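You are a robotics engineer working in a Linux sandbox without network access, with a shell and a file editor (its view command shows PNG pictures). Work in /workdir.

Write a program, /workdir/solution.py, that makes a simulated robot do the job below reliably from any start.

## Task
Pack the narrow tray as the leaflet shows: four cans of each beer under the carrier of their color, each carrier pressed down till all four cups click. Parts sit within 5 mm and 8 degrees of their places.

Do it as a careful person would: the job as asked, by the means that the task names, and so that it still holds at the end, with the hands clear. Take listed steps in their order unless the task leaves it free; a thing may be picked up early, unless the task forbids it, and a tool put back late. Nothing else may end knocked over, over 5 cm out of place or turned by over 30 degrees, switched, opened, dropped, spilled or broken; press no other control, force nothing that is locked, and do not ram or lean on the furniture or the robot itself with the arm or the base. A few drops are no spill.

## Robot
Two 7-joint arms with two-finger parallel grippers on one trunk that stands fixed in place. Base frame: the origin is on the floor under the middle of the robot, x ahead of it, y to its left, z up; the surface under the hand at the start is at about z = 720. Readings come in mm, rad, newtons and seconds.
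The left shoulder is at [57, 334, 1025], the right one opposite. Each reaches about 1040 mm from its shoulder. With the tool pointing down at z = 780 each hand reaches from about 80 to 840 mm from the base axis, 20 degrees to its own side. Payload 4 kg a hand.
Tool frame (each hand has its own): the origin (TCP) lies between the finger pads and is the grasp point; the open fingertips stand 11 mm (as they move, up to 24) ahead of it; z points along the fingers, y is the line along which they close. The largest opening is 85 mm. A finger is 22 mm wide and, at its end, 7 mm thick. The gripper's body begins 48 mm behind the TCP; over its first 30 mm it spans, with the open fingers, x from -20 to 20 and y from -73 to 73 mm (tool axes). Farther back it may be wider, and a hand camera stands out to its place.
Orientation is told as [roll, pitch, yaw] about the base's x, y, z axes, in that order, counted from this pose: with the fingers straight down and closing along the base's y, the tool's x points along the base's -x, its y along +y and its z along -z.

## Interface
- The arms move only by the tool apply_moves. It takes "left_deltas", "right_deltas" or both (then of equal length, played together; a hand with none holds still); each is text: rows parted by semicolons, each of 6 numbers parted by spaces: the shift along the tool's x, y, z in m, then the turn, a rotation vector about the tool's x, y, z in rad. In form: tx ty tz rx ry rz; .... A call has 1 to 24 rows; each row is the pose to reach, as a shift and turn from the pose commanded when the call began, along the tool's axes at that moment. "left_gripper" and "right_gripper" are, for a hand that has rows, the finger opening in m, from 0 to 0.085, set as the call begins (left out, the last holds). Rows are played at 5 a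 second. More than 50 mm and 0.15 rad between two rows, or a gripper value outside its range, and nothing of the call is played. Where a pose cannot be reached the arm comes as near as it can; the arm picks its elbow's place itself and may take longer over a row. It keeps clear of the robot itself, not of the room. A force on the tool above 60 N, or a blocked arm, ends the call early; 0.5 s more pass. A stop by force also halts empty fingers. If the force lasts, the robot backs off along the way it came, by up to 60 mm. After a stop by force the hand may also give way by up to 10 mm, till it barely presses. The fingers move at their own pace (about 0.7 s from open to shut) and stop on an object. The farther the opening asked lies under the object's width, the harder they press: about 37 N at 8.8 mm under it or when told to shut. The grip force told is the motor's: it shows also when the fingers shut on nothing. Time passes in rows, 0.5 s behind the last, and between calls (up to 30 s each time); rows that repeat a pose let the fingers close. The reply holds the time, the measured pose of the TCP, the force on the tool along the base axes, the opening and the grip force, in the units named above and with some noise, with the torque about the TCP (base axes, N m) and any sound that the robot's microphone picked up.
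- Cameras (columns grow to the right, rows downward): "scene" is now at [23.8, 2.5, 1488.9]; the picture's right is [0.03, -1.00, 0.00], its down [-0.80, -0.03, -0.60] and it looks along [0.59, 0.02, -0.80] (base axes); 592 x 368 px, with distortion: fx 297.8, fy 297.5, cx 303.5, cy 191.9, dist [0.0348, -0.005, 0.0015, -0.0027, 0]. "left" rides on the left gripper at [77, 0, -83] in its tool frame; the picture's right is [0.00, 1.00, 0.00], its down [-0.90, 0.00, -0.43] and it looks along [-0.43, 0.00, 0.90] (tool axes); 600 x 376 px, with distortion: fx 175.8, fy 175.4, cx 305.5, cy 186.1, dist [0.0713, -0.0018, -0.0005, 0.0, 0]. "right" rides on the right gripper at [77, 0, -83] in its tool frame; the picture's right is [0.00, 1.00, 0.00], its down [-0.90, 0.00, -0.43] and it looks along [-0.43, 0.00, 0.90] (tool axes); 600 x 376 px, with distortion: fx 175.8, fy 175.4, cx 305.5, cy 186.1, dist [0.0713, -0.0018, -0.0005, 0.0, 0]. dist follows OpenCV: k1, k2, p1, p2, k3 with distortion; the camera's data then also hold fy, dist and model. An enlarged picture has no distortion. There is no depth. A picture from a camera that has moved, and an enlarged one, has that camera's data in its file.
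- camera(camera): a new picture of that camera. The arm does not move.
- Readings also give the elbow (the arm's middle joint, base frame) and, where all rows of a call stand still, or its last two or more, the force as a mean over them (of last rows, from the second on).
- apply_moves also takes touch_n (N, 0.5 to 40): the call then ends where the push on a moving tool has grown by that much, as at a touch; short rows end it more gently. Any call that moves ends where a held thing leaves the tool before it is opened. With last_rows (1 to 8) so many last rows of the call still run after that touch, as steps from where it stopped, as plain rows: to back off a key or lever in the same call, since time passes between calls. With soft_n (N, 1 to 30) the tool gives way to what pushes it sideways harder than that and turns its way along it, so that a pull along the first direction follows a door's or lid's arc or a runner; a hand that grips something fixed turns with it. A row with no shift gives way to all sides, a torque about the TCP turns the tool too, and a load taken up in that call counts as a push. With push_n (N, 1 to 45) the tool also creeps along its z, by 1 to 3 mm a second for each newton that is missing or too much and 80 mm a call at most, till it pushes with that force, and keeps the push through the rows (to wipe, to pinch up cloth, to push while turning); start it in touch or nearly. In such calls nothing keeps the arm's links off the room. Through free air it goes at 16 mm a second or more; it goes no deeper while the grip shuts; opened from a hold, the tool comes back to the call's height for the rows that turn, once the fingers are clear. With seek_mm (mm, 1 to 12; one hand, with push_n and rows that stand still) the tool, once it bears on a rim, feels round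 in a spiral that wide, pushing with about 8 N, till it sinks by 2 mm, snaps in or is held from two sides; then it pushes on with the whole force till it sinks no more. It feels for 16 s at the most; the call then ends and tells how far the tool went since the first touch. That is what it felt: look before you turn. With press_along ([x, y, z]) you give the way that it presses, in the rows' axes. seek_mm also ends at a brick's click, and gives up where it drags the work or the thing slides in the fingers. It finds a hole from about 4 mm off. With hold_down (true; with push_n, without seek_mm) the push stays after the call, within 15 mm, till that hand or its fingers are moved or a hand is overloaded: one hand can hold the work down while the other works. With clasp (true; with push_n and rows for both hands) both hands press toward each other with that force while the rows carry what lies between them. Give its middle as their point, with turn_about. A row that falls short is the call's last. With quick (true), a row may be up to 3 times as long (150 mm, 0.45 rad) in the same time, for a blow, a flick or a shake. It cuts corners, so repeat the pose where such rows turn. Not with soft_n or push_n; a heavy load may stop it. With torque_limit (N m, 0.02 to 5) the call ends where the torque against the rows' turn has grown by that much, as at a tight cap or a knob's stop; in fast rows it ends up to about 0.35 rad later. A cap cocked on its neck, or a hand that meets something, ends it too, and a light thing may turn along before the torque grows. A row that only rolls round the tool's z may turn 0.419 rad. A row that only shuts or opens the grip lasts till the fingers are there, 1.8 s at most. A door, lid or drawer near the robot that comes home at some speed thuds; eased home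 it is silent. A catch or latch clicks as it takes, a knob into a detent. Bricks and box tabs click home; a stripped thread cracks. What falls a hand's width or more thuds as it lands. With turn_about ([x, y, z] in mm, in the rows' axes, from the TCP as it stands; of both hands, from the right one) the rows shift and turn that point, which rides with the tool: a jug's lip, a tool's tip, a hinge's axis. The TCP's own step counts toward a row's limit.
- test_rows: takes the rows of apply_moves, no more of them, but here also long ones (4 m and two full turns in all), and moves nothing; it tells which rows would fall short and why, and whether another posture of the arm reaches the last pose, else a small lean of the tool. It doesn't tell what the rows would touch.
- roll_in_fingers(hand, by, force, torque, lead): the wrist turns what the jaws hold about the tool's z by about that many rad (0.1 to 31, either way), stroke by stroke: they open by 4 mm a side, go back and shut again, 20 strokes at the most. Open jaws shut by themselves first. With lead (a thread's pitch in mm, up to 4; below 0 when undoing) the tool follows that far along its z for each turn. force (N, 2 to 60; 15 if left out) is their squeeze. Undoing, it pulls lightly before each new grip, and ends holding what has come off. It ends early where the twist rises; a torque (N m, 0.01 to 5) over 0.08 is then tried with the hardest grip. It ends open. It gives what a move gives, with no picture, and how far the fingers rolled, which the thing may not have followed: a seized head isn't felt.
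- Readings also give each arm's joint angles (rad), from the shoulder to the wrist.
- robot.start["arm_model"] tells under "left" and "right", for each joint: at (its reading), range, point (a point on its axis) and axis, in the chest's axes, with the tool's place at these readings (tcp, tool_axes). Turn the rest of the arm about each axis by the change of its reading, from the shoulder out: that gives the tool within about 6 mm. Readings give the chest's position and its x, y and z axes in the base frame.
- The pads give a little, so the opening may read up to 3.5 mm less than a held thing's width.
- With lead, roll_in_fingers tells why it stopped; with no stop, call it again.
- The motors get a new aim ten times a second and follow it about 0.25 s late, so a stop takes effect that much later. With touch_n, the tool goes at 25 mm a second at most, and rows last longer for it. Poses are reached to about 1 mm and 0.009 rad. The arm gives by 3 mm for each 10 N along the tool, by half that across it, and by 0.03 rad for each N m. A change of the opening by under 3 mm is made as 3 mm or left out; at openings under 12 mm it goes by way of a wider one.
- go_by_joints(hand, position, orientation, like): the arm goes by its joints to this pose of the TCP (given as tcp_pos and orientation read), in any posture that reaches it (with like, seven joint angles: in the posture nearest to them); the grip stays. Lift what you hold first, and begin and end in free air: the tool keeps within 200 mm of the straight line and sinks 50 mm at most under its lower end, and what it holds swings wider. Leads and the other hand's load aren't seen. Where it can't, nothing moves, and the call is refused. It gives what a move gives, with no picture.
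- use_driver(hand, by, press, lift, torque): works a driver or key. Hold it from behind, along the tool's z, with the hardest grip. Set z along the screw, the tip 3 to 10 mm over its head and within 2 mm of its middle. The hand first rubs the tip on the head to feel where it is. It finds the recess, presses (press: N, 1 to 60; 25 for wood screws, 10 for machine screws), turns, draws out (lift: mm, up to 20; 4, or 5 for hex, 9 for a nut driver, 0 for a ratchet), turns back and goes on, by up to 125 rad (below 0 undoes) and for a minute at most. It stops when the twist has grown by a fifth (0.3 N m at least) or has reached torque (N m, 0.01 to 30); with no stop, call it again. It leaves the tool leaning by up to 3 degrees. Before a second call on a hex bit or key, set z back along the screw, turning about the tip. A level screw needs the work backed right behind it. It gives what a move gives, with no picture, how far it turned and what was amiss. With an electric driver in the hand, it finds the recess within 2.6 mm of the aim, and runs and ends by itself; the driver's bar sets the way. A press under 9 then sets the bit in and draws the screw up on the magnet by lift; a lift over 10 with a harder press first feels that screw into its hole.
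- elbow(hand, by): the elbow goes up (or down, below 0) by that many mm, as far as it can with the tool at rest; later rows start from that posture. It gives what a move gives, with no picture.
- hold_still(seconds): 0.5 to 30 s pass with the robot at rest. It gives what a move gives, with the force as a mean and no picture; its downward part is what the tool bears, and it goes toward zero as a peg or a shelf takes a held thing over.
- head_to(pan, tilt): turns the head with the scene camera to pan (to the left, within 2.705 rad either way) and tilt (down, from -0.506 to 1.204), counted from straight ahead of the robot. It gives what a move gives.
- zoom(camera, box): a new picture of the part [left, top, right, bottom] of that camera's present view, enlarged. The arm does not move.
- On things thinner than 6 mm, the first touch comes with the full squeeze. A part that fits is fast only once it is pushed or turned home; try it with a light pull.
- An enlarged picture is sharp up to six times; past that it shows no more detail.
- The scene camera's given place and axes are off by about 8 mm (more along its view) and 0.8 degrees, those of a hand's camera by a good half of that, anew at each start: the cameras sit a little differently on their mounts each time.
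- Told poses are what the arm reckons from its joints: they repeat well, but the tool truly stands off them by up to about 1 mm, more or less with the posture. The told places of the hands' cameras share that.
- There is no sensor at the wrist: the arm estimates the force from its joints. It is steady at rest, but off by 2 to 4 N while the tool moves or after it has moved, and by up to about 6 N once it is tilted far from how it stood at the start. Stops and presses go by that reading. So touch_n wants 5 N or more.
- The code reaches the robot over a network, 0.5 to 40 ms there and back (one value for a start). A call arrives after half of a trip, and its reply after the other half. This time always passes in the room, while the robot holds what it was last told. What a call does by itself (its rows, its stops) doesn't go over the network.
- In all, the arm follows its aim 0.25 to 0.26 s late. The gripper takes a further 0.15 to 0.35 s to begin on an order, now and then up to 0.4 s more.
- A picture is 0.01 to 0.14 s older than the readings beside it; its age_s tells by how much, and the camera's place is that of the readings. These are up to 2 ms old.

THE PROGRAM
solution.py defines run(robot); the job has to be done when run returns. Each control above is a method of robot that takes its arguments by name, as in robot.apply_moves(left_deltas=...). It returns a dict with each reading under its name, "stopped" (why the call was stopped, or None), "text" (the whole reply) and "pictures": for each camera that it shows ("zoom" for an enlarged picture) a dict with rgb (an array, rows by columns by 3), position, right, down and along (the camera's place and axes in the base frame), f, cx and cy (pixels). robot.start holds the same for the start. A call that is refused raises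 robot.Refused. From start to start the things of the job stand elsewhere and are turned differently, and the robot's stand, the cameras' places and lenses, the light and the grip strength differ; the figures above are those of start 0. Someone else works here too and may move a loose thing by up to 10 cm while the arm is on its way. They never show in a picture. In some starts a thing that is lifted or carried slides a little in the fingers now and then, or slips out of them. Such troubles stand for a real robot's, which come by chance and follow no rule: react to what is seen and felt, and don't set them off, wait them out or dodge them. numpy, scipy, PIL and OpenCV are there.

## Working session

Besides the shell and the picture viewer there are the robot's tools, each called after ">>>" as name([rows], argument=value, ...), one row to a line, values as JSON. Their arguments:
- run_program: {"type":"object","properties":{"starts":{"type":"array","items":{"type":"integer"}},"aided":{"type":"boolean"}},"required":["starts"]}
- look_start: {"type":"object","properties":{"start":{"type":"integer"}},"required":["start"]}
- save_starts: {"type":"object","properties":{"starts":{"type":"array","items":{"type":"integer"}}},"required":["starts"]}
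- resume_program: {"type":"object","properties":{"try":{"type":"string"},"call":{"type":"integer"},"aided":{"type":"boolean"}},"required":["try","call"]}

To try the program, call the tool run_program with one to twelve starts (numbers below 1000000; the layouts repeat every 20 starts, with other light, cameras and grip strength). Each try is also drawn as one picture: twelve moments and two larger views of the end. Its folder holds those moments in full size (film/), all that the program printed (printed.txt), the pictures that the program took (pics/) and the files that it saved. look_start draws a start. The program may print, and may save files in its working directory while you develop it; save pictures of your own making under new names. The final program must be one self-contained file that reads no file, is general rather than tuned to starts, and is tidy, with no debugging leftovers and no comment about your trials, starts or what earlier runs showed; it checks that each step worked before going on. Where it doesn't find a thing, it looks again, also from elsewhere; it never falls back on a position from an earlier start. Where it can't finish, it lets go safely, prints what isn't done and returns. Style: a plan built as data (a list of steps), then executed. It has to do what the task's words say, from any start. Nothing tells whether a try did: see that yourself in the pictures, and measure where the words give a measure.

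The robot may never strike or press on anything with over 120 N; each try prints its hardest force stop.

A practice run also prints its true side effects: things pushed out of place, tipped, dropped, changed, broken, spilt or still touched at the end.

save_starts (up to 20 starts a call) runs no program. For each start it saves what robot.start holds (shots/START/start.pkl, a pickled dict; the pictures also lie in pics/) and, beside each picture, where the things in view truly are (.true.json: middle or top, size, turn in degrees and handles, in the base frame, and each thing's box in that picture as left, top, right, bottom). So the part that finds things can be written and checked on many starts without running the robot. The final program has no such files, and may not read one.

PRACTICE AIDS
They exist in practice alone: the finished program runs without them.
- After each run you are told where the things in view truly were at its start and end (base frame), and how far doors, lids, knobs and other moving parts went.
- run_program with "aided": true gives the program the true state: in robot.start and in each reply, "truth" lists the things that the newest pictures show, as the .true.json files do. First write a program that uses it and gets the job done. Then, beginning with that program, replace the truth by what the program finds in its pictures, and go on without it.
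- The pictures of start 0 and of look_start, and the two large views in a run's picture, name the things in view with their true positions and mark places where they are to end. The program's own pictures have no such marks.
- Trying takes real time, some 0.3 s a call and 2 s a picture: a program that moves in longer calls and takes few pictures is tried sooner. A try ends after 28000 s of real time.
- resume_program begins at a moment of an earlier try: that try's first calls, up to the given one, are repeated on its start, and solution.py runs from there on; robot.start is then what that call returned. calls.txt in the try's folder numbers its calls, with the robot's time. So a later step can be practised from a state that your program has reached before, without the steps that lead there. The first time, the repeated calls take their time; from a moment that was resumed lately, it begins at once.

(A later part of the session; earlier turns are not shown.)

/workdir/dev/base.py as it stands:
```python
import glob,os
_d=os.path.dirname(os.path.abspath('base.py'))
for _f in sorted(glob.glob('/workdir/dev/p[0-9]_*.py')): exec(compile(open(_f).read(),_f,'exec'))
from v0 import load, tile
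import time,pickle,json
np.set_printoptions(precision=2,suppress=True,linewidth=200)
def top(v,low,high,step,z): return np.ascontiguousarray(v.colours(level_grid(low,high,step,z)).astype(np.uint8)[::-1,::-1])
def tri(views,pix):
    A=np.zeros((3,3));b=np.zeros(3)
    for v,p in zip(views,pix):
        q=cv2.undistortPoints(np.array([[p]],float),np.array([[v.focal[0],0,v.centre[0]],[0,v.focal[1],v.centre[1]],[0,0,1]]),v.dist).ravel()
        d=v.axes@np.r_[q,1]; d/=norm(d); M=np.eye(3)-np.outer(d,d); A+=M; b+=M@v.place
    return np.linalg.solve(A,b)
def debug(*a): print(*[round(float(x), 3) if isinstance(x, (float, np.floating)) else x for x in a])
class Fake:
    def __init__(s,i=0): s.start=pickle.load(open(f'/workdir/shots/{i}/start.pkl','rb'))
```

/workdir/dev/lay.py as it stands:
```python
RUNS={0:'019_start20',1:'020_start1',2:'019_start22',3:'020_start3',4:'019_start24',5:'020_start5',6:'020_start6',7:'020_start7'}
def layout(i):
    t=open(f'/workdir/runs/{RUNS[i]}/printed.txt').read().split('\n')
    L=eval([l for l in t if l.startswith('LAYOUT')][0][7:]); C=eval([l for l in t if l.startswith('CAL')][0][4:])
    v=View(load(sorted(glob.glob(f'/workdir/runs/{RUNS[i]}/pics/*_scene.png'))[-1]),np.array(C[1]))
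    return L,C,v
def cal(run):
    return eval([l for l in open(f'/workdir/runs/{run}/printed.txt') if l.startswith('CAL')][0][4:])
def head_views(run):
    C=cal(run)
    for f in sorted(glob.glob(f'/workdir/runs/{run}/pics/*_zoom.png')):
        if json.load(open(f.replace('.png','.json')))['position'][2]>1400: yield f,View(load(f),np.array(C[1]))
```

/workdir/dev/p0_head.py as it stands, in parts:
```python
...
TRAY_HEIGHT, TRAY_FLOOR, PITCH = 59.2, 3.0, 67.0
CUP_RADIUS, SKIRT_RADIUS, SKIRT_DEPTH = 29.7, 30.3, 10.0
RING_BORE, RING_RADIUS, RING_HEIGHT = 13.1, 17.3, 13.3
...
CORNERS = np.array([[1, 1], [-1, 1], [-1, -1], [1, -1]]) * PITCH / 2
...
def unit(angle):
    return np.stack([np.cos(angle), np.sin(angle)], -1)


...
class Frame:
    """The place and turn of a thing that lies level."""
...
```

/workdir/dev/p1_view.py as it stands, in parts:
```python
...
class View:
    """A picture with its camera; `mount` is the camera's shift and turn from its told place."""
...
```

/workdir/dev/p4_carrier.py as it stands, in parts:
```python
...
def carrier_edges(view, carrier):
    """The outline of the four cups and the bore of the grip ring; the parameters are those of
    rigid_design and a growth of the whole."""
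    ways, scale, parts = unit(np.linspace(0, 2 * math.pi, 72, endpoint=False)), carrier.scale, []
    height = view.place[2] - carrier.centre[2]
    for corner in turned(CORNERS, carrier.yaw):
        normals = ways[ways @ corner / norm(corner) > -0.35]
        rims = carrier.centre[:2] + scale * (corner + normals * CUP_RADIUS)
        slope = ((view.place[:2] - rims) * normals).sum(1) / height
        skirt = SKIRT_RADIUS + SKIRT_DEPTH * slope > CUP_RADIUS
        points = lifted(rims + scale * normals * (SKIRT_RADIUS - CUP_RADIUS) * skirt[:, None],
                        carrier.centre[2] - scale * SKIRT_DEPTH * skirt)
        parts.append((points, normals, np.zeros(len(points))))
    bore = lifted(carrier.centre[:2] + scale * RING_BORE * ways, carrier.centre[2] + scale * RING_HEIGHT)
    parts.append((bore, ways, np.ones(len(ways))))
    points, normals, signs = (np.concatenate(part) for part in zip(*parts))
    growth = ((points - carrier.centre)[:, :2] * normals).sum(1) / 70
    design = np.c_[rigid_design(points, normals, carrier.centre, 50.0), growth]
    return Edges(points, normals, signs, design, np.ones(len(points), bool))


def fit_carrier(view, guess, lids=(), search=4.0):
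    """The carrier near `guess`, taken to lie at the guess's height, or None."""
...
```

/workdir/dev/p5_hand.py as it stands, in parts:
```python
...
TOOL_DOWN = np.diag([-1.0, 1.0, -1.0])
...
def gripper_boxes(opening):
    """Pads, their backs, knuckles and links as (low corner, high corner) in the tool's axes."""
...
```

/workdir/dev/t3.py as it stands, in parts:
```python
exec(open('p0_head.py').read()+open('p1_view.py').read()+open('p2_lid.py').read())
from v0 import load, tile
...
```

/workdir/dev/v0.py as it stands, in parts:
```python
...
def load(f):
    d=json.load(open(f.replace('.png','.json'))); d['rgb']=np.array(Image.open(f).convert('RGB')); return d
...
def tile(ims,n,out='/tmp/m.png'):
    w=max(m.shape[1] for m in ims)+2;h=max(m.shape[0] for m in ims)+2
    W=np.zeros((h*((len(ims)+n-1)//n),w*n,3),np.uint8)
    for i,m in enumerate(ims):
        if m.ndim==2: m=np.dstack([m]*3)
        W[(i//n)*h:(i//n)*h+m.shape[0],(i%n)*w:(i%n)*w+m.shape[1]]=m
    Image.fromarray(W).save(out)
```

```bash
cd /workdir/dev; cat > t26.py <<'EOF'
exec(open('base.py').read()); exec(open('lay.py').read())
C=cal('021_start4'); ims=[]
for f,m,c in (('022_start4/pics/501_zoom.png',C[2][0],(404.5,-90,751.1)),('022_start4/pics/503_zoom.png',C[2][0],(404.5,-90,751.1)),('022_start4/pics/525_zoom.png',C[2][0],(581.5,45,885.2)),('022_start4/pics/526_zoom.png',C[1],(581.5,45,885.2))):
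    v=View(load('/workdir/runs/'+f),np.array(m)); c=np.array(c)
    im=top(v,c[:2]-75,c[:2]+75,0.25,c[2]); im=np.clip((im-im.mean())*1.8+128,0,255).astype(np.uint8)
    px=lambda p:(((c[:2]+75-p)/0.25-1)[::-1]*16).astype(int)
    for k in c[:2]+CORNERS:
        for r in (12,25.5,30):
            for a in np.arange(0,6.28,0.2): cv2.circle(im,tuple(px(k+r*unit(a))),16,(0,0,255),-1,cv2.LINE_AA,4)
    ims.append(im); print(v.place-c)
tile(ims,2)
EOF
python3 t26.py
```

```text
[-75.66  -3.67 200.73]
[-76.06  -4.78 136.33]
[-77.46  -2.66 187.95]
[-547.05  -45.79  592.46]
```

View /tmp/m.png

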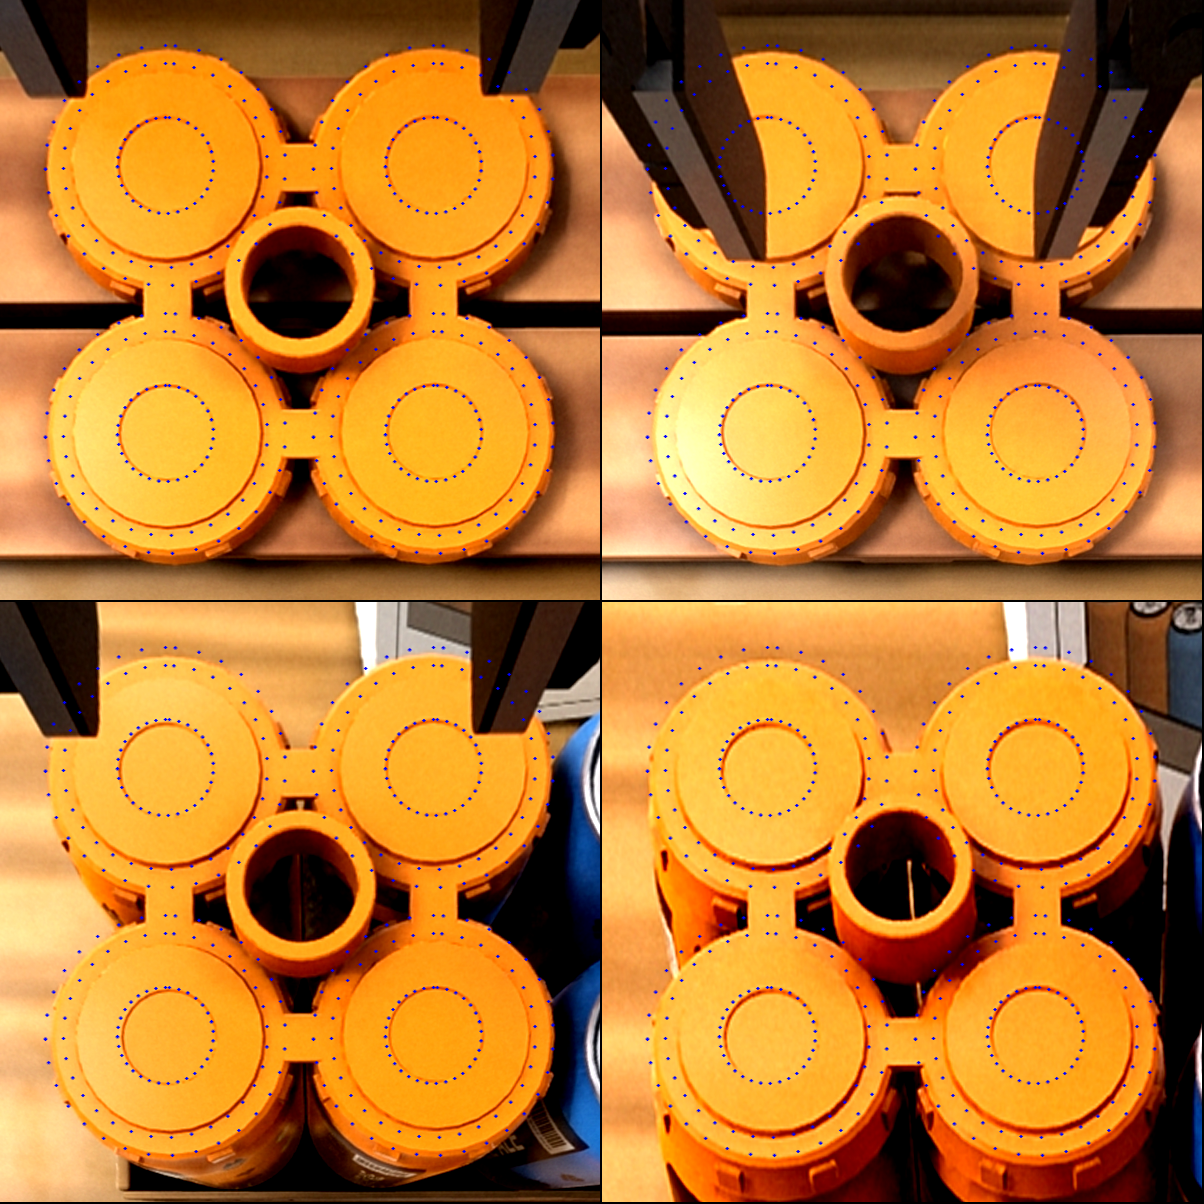

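```bash
cd /workdir/dev; python3 - <<'EOF'
s=open('p0_head.py').read()
s=s.replace("CUP_RADIUS, SKIRT_RADIUS, SKIRT_DEPTH = 29.7, 30.3, 10.0","CUP_RADIUS, CUP_SHOULDER, SKIRT_RADIUS, SKIRT_DEPTH = 29.7, 2.0, 30.3, 10.0")
open('p0_head.py','w').write(s)
s=open('p4_carrier.py').read()
s=s.replace("skirt = SKIRT_RADIUS + SKIRT_DEPTH * slope > CUP_RADIUS","skirt = SKIRT_RADIUS + SKIRT_DEPTH * slope > CUP_RADIUS + CUP_SHOULDER * slope")
s=s.replace("scale * SKIRT_DEPTH * skirt)","scale * np.where(skirt, SKIRT_DEPTH, CUP_SHOULDER))")
open('p4_carrier.py','w').write(s)
EOF
cat > t27.py <<'EOF'
exec(open('base.py').read()); exec(open('lay.py').read())
C=cal('021_start4'); cases=[]
for f,m,c in (('022_start4/pics/501_zoom.png',C[2][0],(404.5,-90,751.1)),('022_start4/pics/503_zoom.png',C[2][0],(404.5,-90,751.1)),('022_start4/pics/525_zoom.png',C[2][0],(581.5,45,885.2)),('022_start4/pics/526_zoom.png',C[1],(581.2,44.5,885.2))):
    v=View(load('/workdir/runs/'+f),np.array(m)); c=np.array(c)
    if v.place[2]<1400:
        v.gripper=(v.told_place+[77,0,-83],TOOL_DOWN,gripper_boxes(52))
    cases.append((v,Frame(c,0.0)))
for i in (0,1,2,5):
    L,CC,_=layout(i); f,v=list(head_views(RUNS[i]))[-1]
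    for c in L['carriers']: cases.append((v,Frame(np.array(c[1]),0.0)))
def score(show=False):
    r=[fit_carrier(v,g,(),2.0) for v,g in cases]
    if show:
        for c,(v,g) in zip(r,cases): print(c and (c.colour,(c.centre-g.centre)[:2],round(c.yaw,3),round(c.scale,3),round(c.share,2)))
    return np.mean([c.share-8*abs(c.scale-1) if c else 0.4 for c in r])
print(score(True))
for it in range(2):
  for name,d in (('CUP_RADIUS',0.3),('CUP_SHOULDER',0.5),('SKIRT_RADIUS',0.4),('SKIRT_DEPTH',0.8),('RING_BORE',0.3),('RING_HEIGHT',0.6)):
    v0=globals()[name]; res=[]
    for k in (-2,-1,0,1,2): globals()[name]=v0+k*d; res.append(score())
    globals()[name]=v0+(np.argmax(res)-2)*d; print(name,round(globals()[name],2),np.array(res)*100)
score(True)
EOF
python3 t27.py
```

```text
('orange', array([-0.86, -0.15]), np.float64(-0.012), np.float64(1.015), np.float64(0.6))
('orange', array([-1.11, -0.09]), np.float64(0.041), np.float64(0.99), np.float64(0.55))
('orange', array([-1.77, -0.43]), np.float64(-0.011), np.float64(1.014), np.float64(0.59))
('orange', array([-3.52, -0.32]), np.float64(-0.019), np.float64(1.033), np.float64(0.56))
('blue', array([ 0.23, -0.08]), np.float64(0.007), np.float64(1.018), np.float64(0.78))
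('white', array([0.34, 0.04]), np.float64(0.003), np.float64(1.019), np.float64(0.78))
('orange', array([ 0.26, -0.08]), np.float64(-0.008), np.float64(1.018), np.float64(0.71))
('white', array([0.26, 0.16]), np.float64(0.003), np.float64(1.02), np.float64(0.74))
('blue', array([ 0.13, -0.12]), np.float64(0.013), np.float64(1.021), np.float64(0.75))
('orange', array([ 0.17, -0.06]), np.float64(-0.001), np.float64(1.018), np.float64(0.65))
('blue', array([ 0.34, -0.15]), np.float64(-0.001), np.float64(1.017), np.float64(0.78))
('white', array([0.37, 0.05]), np.float64(0.002), np.float64(1.017), np.float64(0.78))
('orange', array([0.33, 0.  ]), np.float64(-0.004), np.float64(1.014), np.float64(0.73))
('white', array([0.22, 0.04]), np.float64(0.0), np.float64(1.019), np.float64(0.79))
('blue', array([ 0.21, -0.2 ]), np.float64(0.004), np.float64(1.018), np.float64(0.77))
('orange', array([0.22, 0.02]), np.float64(0.011), np.float64(1.014), np.float64(0.65))
0.5593137716387604
CUP_RADIUS 30.3 [48.04 53.22 55.93 58.92 62.51]
CUP_SHOULDER 1.0 [69.95 65.49 62.51 58.48 54.38]
SKIRT_RADIUS 31.1 [62.65 66.14 69.95 73.49 77.45]
SKIRT_DEPTH 10.8 [73.74 75.96 77.45 78.16 75.51]
RING_BORE 13.4 [66.94 71.6  78.16 79.32 74.62]
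RING_HEIGHT 12.1 [81.77 80.78 79.32 76.12 69.18]
CUP_RADIUS 30.3 [76.06 80.11 81.77 80.38 77.44]
CUP_SHOULDER 1.0 [78.37 81.04 81.77 80.38 76.88]
SKIRT_RADIUS 31.5 [74.1  78.   81.77 83.29 81.64]
SKIRT_DEPTH 10.0 [82.62 83.86 83.29 81.46 80.98]
RING_BORE 13.4 [76.44 82.18 83.86 82.56 73.45]
RING_HEIGHT 12.1 [80.66 83.41 83.86 82.7  80.22]
('orange', array([-0.49, -0.11]), np.float64(0.003), np.float64(0.999), np.float64(0.82))
('orange', array([-0.73, -0.4 ]), np.float64(0.003), np.float64(0.998), np.float64(0.82))
('orange', array([-1.16, -0.43]), np.float64(0.012), np.float64(0.995), np.float64(0.75))
('orange', array([-1.89, -0.14]), np.float64(0.009), np.float64(0.999), np.float64(0.88))
('blue', array([ 0.6 , -0.36]), np.float64(0.003), np.float64(1.001), np.float64(0.88))
('white', array([0.66, 0.3 ]), np.float64(0.003), np.float64(1.0), np.float64(0.91))
('orange', array([ 0.61, -0.05]), np.float64(-0.01), np.float64(1.001), np.float64(0.88))
('white', array([0.57, 0.42]), np.float64(0.003), np.float64(1.003), np.float64(0.93))
('blue', array([ 0.56, -0.32]), np.float64(0.002), np.float64(1.003), np.float64(0.84))
('orange', array([0.6 , 0.03]), np.float64(0.002), np.float64(1.0), np.float64(0.78))
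('blue', array([ 0.7 , -0.37]), np.float64(-0.001), np.float64(0.998), np.float64(0.86))
('white', array([0.72, 0.23]), np.float64(-0.001), np.float64(1.0), np.float64(0.92))
('orange', array([ 0.74, -0.07]), np.float64(-0.005), np.float64(0.997), np.float64(0.85))
('white', array([0.59, 0.3 ]), np.float64(0.003), np.float64(1.001), np.float64(0.91))
('blue', array([ 0.6 , -0.44]), np.float64(0.002), np.float64(0.999), np.float64(0.85))
('orange', array([ 0.59, -0.1 ]), np.float64(0.004), np.float64(0.998), np.float64(0.75))
```

>>> resume_program(try="021_start4", call=449)

```text
start 4: the program ran to its end; ended at 696 s after 126 calls; force stops 0; side effects: none; picture: runs/025_start4/film.png
truly, at the start (base frame, mm): 
truly, at the end (base frame, mm): narrow can tray middle [581.0, -90.0, 750.0], turned -90.0 degrees; orange can carrier middle [581.0, 44.0, 883.0], turned -89.0 degrees; blue can carrier middle [580.0, -89.0, 885.0], turned -90.0 degrees; white can carrier middle [405.0, 75.0, 751.0], turned -90.0 degrees; amber ale can middle [614.0, 77.0, 802.0], turned -7.0 degrees; amber ale can middle [548.0, 77.0, 802.0], turned -125.0 degrees; amber ale can middle [548.0, 10.0, 802.0], turned 53.0 degrees; amber ale can middle [615.0, 11.0, 802.0], turned 55.0 degrees; pale ale can middle [615.0, -55.0, 802.0], turned -54.0 degrees; pale ale can middle [547.0, -56.0, 802.0], turned 12.0 degrees; pale ale can middle [547.0, -121.0, 802.0], turned 106.0 degrees; pale ale can middle [614.0, -122.0, 802.0], turned -86.0 degrees; wheat beer can middle [548.0, -187.0, 802.0], turned 163.0 degrees; wheat beer can middle [615.0, -188.0, 802.0], turned 108.0 degrees; wheat beer can middle [547.0, -257.0, 802.0], turned 164.0 degrees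; wheat beer can middle [613.0, -254.0, 802.0], turned 47.0 degrees
0.195 0.206
Setback while trying to look the table over: the tray isn't seen
survey carriers b[579.9 -88.8 884.3] -0.000 1.002 0.83 w[404.4  74.7 751.2] 0.002 1.002 0.92
survey tray [580.17 -89.01 779.35] 0.034 0.595
survey tray [ 604.5  -359.71  779.35] 7.854 0.161
survey tray [ 342.58 -110.99  779.35] 0.218 0.176
Setback while trying to look the table over: the tray isn't seen
survey carriers b[579.9 -88.8 884.3] 0.000 1.002 0.82 w[404.4  74.7 751.2] 0.002 1.002 0.92
survey tray [580.17 -89.02 779.35] 0.031 0.607
survey tray [ 604.18 -359.73  779.35] 7.753 0.156
survey tray [ 342.64 -110.69  779.35] 0.203 0.147
Setback while trying to look the table over: the tray isn't seen
survey carriers b[579.9 -88.8 884.3] -0.000 1.002 0.83 w[404.4  74.7 751.2] 0.002 1.002 0.92
survey tray [580.18 -89.01 779.35] 0.031 0.623
  packed w[2.2 1.7] w[2.1 1.1] w[0.2 2.4] w[ 1.6 -1.3]
Setback while trying to lay the orange carrier on its cans: the orange carrier isn't seen
survey carriers b[579.9 -88.8 884.3] -0.000 1.002 0.83 w[404.4  74.7 751.2] 0.002 1.002 0.92
survey tray [580.16 -88.98 779.35] 0.024 0.607
survey tray [ 610.35 -359.97  779.35] 9.808 0.159
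survey tray [ 342.64 -110.77  779.35] 0.194 0.167
Setback while trying to look the table over: the tray isn't seen
survey carriers b[579.8 -88.8 884.3] -0.000 1.002 0.83 w[404.4  74.7 751.2] 0.002 1.002 0.92
survey tray [580.16 -88.98 779.35] 0.02 0.611
survey tray [ 492.97 -308.53  779.35] -33.953 0.162
survey tray [ 342.54 -111.13  779.35] 0.199 0.167
Setback while trying to look the table over: the tray isn't seen
survey carriers b[579.9 -88.8 884.3] -0.000 1.002 0.82 w[404.4  74.7 751.2] 0.002 1.002 0.92
survey tray [580.16 -88.98 779.35] 0.025 0.611
survey tray [ 545.51 -359.6   779.35] 10.517 0.167
survey tray [ 342.62 -119.93  779.35] 0.237 0.235
Setback while trying to look the table over: the tray isn't seen
['look the table over', 'have all twelve cans standing', 'stand two orange cans in column 1 of the tray', 'stand two orange cans in column 2 of the tray', 'stand two blue cans in column 3 of the tray', 'stand two blue cans in column 4 of the tray', 'stand two white cans in column 5 of the tray', 'stand two white cans in column 6 of the tray', 'lay the orange carrier on its cans', 'press the orange carrier till its four cups click', 'lay the blue carrier on its cans', 'press the blue carrier till its four cups click', 'lay the white carrier on its cans', 'press the white carrier till its four cups click']
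```

```bash
cd /workdir/dev; ls -la; wc -l p[0-9]_*.py; cat build.sh dbg.py res.py e11.py
```

```text
total 300
drwxr-xr-x 3 agent agent  4096 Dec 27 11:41 .
drwxr-xr-x 7 agent agent  4096 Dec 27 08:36 ..
-rw-r--r-- 1 agent agent   945 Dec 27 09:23 base.py
-rwxr-xr-x 1 agent agent   146 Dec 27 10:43 build.sh
-rw-r--r-- 1 agent agent   579 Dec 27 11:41 dbg.py
-rw-r--r-- 1 agent agent   840 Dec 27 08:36 e1.py
-rw-r--r-- 1 agent agent  1455 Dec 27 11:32 e10.py
-rw-r--r-- 1 agent agent   168 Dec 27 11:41 e11.py
-rw-r--r-- 1 agent agent  1781 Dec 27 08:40 e2.py
-rw-r--r-- 1 agent agent   674 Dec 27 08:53 e3.py
-rw-r--r-- 1 agent agent  1673 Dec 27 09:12 e4.py
-rw-r--r-- 1 agent agent   814 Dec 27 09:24 e6.py
-rw-r--r-- 1 agent agent   704 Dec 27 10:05 e7.py
-rw-r--r-- 1 agent agent   747 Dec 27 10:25 e8.py
-rw-r--r-- 1 agent agent  2116 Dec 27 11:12 e9.py
-rw-r--r-- 1 agent agent   781 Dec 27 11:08 lay.py
-rw-r--r-- 1 agent agent  2022 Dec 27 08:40 lib0.py
-rw-r--r-- 1 agent agent   926 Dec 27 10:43 m1.py
-rw-r--r-- 1 agent agent   379 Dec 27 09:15 mount0.pkl
-rw-r--r-- 1 agent agent   293 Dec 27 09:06 mount0_old.pkl
drwxr-xr-x 2 agent agent  4096 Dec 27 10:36 old
-rw-r--r-- 1 agent agent  2274 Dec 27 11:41 p0_head.py
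-rw-r--r-- 1 agent agent  9011 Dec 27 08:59 p1_view.py
-rw-r--r-- 1 agent agent  4024 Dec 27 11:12 p2_lid.py
-rw-r--r-- 1 agent agent  4286 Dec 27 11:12 p3_tray.py
-rw-r--r-- 1 agent agent  3718 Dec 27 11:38 p4_carrier.py
-rw-r--r-- 1 agent agent  9978 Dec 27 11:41 p5_hand.py
-rw-r--r-- 1 agent agent 15135 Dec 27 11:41 p6_cell.py
-rw-r--r-- 1 agent agent  3313 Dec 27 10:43 p7_routes.py
-rw-r--r-- 1 agent agent 16699 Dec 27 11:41 p8_cans.py
-rw-r--r-- 1 agent agent    73 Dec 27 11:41 p8_lying.py
-rw-r--r-- 1 agent agent  7031 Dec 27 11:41 p9_carriers.py
-rw-r--r-- 1 agent agent  2833 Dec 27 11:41 p9_plan.py
-rw-r--r-- 1 agent agent  1192 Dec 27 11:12 res.py
-rw-r--r-- 1 agent agent   530 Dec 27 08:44 t1.py
-rw-r--r-- 1 agent agent  1999 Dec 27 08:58 t10.py
-rw-r--r-- 1 agent agent   558 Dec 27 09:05 t11.py
-rw-r--r-- 1 agent agent  1355 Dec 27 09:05 t12.py
-rw-r--r-- 1 agent agent   609 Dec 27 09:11 t13.py
-rw-r--r-- 1 agent agent  1689 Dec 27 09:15 t14.py
-rw-r--r-- 1 agent agent   385 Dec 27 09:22 t15.py
-rw-r--r-- 1 agent agent  1525 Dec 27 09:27 t16.py
-rw-r--r-- 1 agent agent  1245 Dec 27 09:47 t17.py
-rw-r--r-- 1 agent agent   875 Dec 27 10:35 t18.py
-rw-r--r-- 1 agent agent  1093 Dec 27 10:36 t19.py
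-rw-r--r-- 1 agent agent   832 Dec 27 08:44 t2.py
-rw-r--r-- 1 agent agent  1067 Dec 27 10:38 t20.py
-rw-r--r-- 1 agent agent   738 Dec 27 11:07 t21.py
-rw-r--r-- 1 agent agent  1034 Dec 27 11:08 t22.py
-rw-r--r-- 1 agent agent   659 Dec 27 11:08 t23.py
-rw-r--r-- 1 agent agent  1478 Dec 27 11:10 t24.py
-rw-r--r-- 1 agent agent   982 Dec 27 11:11 t25.py
-rw-r--r-- 1 agent agent   779 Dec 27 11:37 t26.py
-rw-r--r-- 1 agent agent  1363 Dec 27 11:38 t27.py
-rw-r--r-- 1 agent agent  1579 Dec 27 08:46 t3.py
-rw-r--r-- 1 agent agent  1266 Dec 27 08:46 t4.py
-rw-r--r-- 1 agent agent  1018 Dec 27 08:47 t5.py
-rw-r--r-- 1 agent agent  1449 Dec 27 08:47 t6.py
-rw-r--r-- 1 agent agent   562 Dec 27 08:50 t7.py
-rw-r--r-- 1 agent agent   701 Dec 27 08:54 t8.py
-rw-r--r-- 1 agent agent  1294 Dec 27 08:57 t9.py
-rw-r--r-- 1 agent agent  1351 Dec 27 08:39 v0.py
   72 p0_head.py
  183 p1_view.py
   80 p2_lid.py
   75 p3_tray.py
   69 p4_carrier.py
  216 p5_hand.py
  272 p6_cell.py
   68 p7_routes.py
  334 p8_cans.py
    3 p8_lying.py
  144 p9_carriers.py
   75 p9_plan.py
 1591 total
#!/bin/bash
cd /workdir/dev; cat p[0-9]_*.py dbg.py "$@" > ../solution.py; python3 -c "import ast;ast.parse(open('/workdir/solution.py').read())"


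def debug(*a):
    np.set_printoptions(precision=2, suppress=True, linewidth=200)
    print(*[round(float(x), 3) if isinstance(x, (float, np.floating)) else x for x in a])

KNOWN = ("time_s", "left", "right", "chest", "head pan")
def debug_reply(reply):
    extra = [l for l in reply["text"].split("\n") if not l.startswith(KNOWN) and "as much as was asked" not in l]
    if extra:
        print("  REPLY t=%.1f" % reply["time_s"], " | ".join(extra))

def debug_end(place):
    if place.tray:
        place.overlook(place.tray_outline())
    place.robot.camera(camera="scene")

def resumed(robot, start, run_dir):
    import pickle, re
    first = pickle.load(open(f"/workdir/shots/{start}/start.pkl", "rb"))
    now = robot.start if "left_tcp_pos" in robot.start else robot.hold_still(seconds=0.5)
    robot.start = first
    place = Workplace(robot)
    lines = open(f"/workdir/runs/{run_dir}/printed.txt").read().split("\n")
    table, head, hands = eval([l for l in lines if l.startswith("CAL")][0][4:])
    place.table, place.head_mount = float(table), np.array(head)
    for hand, mount in zip(place.hands, hands):
        hand.mount, hand.reply = np.array(mount), now
        hand.aim = hand.measured_pose()
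    place.head = View(robot.camera(camera="scene")["pictures"]["scene"])
    number = lambda l: list(map(float, re.findall(r"-?\d+\.?\d*", l)))
    n = number([l for l in lines if l.startswith("survey tray")][1])
    place.tray = Frame(np.array(n[:3]), math.radians(n[3]))
    n = number([l for l in lines if l.startswith("survey cans")][0])
    place.stands = list(lifted(np.reshape(n[1:], (-1, 2)), place.lid_level))
    o = place.tray_outline()
    place.note_lids(place.cans, place.overlook(o), o.min(0)[:2] - 60, o.max(0)[:2] + 60)
    return place

def run(robot):
    place = resumed(robot, 4, "021_start4")
    place.calibrated = True
    print([s.what for s in execute(place, build_plan())])
    debug_end(place)
```

```bash
cd /workdir/runs/025_start4; ls; cat printed.txt | cut -c1-250 | tail -150; ls pics | tail -40
```

```text
calls.txt
film
film.png
pics
printed.txt
solution.py
survey carriers w[404.4  74.7 751.2] 0.003 1.002 0.92 b[ 405.4 -254.6  751.2] 0.003 0.998 0.86 o[405.  -89.7 751.2] 0.004 0.996 0.79
survey tray [579.73 -88.94 779.35] 0.168 0.849
  packed o[1. 1.] o[-0.   0.1] o[0.5 0.9] o[ 0.3 -1. ] b[2.2 0.5] b[ 0.2 -0.2] b[0.2 1.2] b[0.7 1. ] w[1.9 2.4] w[1.9 1.6] w[-0.1  2.8] w[ 1.4 -0.9]
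lay left orange [405.01 -89.69 751.15] [579.75  45.34 884.25] [0.   0.51 0.  ] t 547.3
 sighted [-0.9  -0.3  -0.27] -0.0 0.807
 laid True [0.24 0.26 4.43] [0. 0.]
survey carriers o[578.9  45.3 884.3] 0.012 1.000 0.88 w[404.4  74.7 751.2] 0.002 1.002 0.92 b[ 405.4 -254.6  751.2] 0.003 0.997 0.87
survey tray [579.73 -88.91 779.35] 0.154 0.751
  packed b[2.1 0.5] b[ 0.2 -0.2] b[0.2 1.2] b[0.7 1. ] w[1.8 2.5] w[1.8 1.6] w[-0.1  2.8] w[ 1.3 -0.9]
press left orange [0. 0.] t 574.7
  REPLY t=587.5 heard: snap
  cup 28.0 [ 0.69 -0.24  1.2 ] [1.59 0.06 0.4 ] 1
  REPLY t=595.0 heard: snap
  cup 28.0 [-0.21  0.05  1.3 ] [ 0.59 -0.65  0.1 ] 2
  REPLY t=602.8 heard: snap, snap
  cup 28.0 [0.51 0.04 1.1 ] [ 0.91 -0.76  0.  ] 4
  cup 28.0 [ 0.31 -0.14 -0.2 ] [ 0.81 -0.54 -0.2 ] 4
survey carriers o[579.3  43.2 884.3] 0.013 0.998 0.87 w[404.4  74.7 751.2] 0.002 1.002 0.92 b[ 405.4 -254.6  751.2] 0.004 0.997 0.87
survey tray [580.15 -89.4  779.35] 0.098 0.765
  packed b[ 2.5 -0.1] b[ 0.6 -0.7] b[1.1 0.5] b[0.6 0.7] w[2.2 1.9] w[2.1 1.1] w[0.2 2.4] w[ 1.5 -1.3]
lay right blue [ 405.45 -254.57  751.15] [580.88 -88.8  884.25] [ 0.   -0.28  0.  ] t 547.3
 sighted [-0.14 -0.74 -0.53] -0.002 0.798
lag [ 0.32 -0.   -3.35] 3.367
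lag [-0.08 -1.3  -2.65] 2.956
lag [-0.13 -1.52 -2.85] 3.235
 laid True [0.05 0.   2.18] [0. 0.]
lag [-0.5   0.5   2.45] 2.546
survey carriers b[579.8 -88.8 884.3] -0.001 1.002 0.83 w[404.4  74.7 751.2] 0.002 1.002 0.92
survey tray [580.17 -89.01 779.35] 0.032 0.607
survey tray [ 492.13 -307.65  779.35] -34.365 0.155
survey tray [ 342.58 -110.89  779.35] 0.208 0.137
Setback while trying to lay the blue carrier on its cans: the tray isn't seen
survey carriers b[579.9 -88.8 884.3] 0.000 1.002 0.83 w[404.4  74.7 751.2] 0.002 1.002 0.92
survey tray [580.16 -89.01 779.35] 0.033 0.611
survey tray [ 493.89 -309.65  779.35] -33.45 0.156
survey tray [ 342.68 -118.4   779.35] 0.195 0.206
Setback while trying to look the table over: the tray isn't seen
survey carriers b[579.9 -88.8 884.3] -0.000 1.002 0.83 w[404.4  74.7 751.2] 0.002 1.002 0.92
survey tray [580.17 -89.01 779.35] 0.034 0.595
survey tray [ 604.5  -359.71  779.35] 7.854 0.161
survey tray [ 342.58 -110.99  779.35] 0.218 0.176
Setback while trying to look the table over: the tray isn't seen
survey carriers b[579.9 -88.8 884.3] 0.000 1.002 0.82 w[404.4  74.7 751.2] 0.002 1.002 0.92
survey tray [580.17 -89.02 779.35] 0.031 0.607
survey tray [ 604.18 -359.73  779.35] 7.753 0.156
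survey tray [ 342.64 -110.69  779.35] 0.203 0.147
Setback while trying to look the table over: the tray isn't seen
survey carriers b[579.9 -88.8 884.3] -0.000 1.002 0.83 w[404.4  74.7 751.2] 0.002 1.002 0.92
survey tray [580.18 -89.01 779.35] 0.031 0.623
  packed w[2.2 1.7] w[2.1 1.1] w[0.2 2.4] w[ 1.6 -1.3]
Setback while trying to lay the orange carrier on its cans: the orange carrier isn't seen
survey carriers b[579.9 -88.8 884.3] -0.000 1.002 0.83 w[404.4  74.7 751.2] 0.002 1.002 0.92
survey tray [580.16 -88.98 779.35] 0.024 0.607
survey tray [ 610.35 -359.97  779.35] 9.808 0.159
survey tray [ 342.64 -110.77  779.35] 0.194 0.167
Setback while trying to look the table over: the tray isn't seen
survey carriers b[579.8 -88.8 884.3] -0.000 1.002 0.83 w[404.4  74.7 751.2] 0.002 1.002 0.92
survey tray [580.16 -88.98 779.35] 0.02 0.611
survey tray [ 492.97 -308.53  779.35] -33.953 0.162
survey tray [ 342.54 -111.13  779.35] 0.199 0.167
Setback while trying to look the table over: the tray isn't seen
survey carriers b[579.9 -88.8 884.3] -0.000 1.002 0.82 w[404.4  74.7 751.2] 0.002 1.002 0.92
survey tray [580.16 -88.98 779.35] 0.025 0.611
survey tray [ 545.51 -359.6   779.35] 10.517 0.167
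survey tray [ 342.62 -119.93  779.35] 0.237 0.235
Setback while trying to look the table over: the tray isn't seen
['look the table over', 'have all twelve cans standing', 'stand two orange cans in column 1 of the tray', 'stand two orange cans in column 2 of the tray', 'stand two blue cans in column 3 of the tray', 'stand two blue cans in column 4 of the tray', '
605_zoom.json
605_zoom.png
606_zoom.json
606_zoom.png
607_zoom.json
607_zoom.png
608_zoom.json
608_zoom.png
609_zoom.json
609_zoom.png
610_zoom.json
610_zoom.png
611_zoom.json
611_zoom.png
612_zoom.json
612_zoom.png
613_zoom.json
613_zoom.png
614_zoom.json
614_zoom.png
615_zoom.json
615_zoom.png
616_zoom.json
616_zoom.png
617_zoom.json
617_zoom.png
618_zoom.json
618_zoom.png
619_zoom.json
619_zoom.png
620_zoom.json
620_zoom.png
621_zoom.json
621_zoom.png
622_zoom.json
622_zoom.png
623_zoom.json
623_zoom.png
624_scene.json
624_scene.png
```

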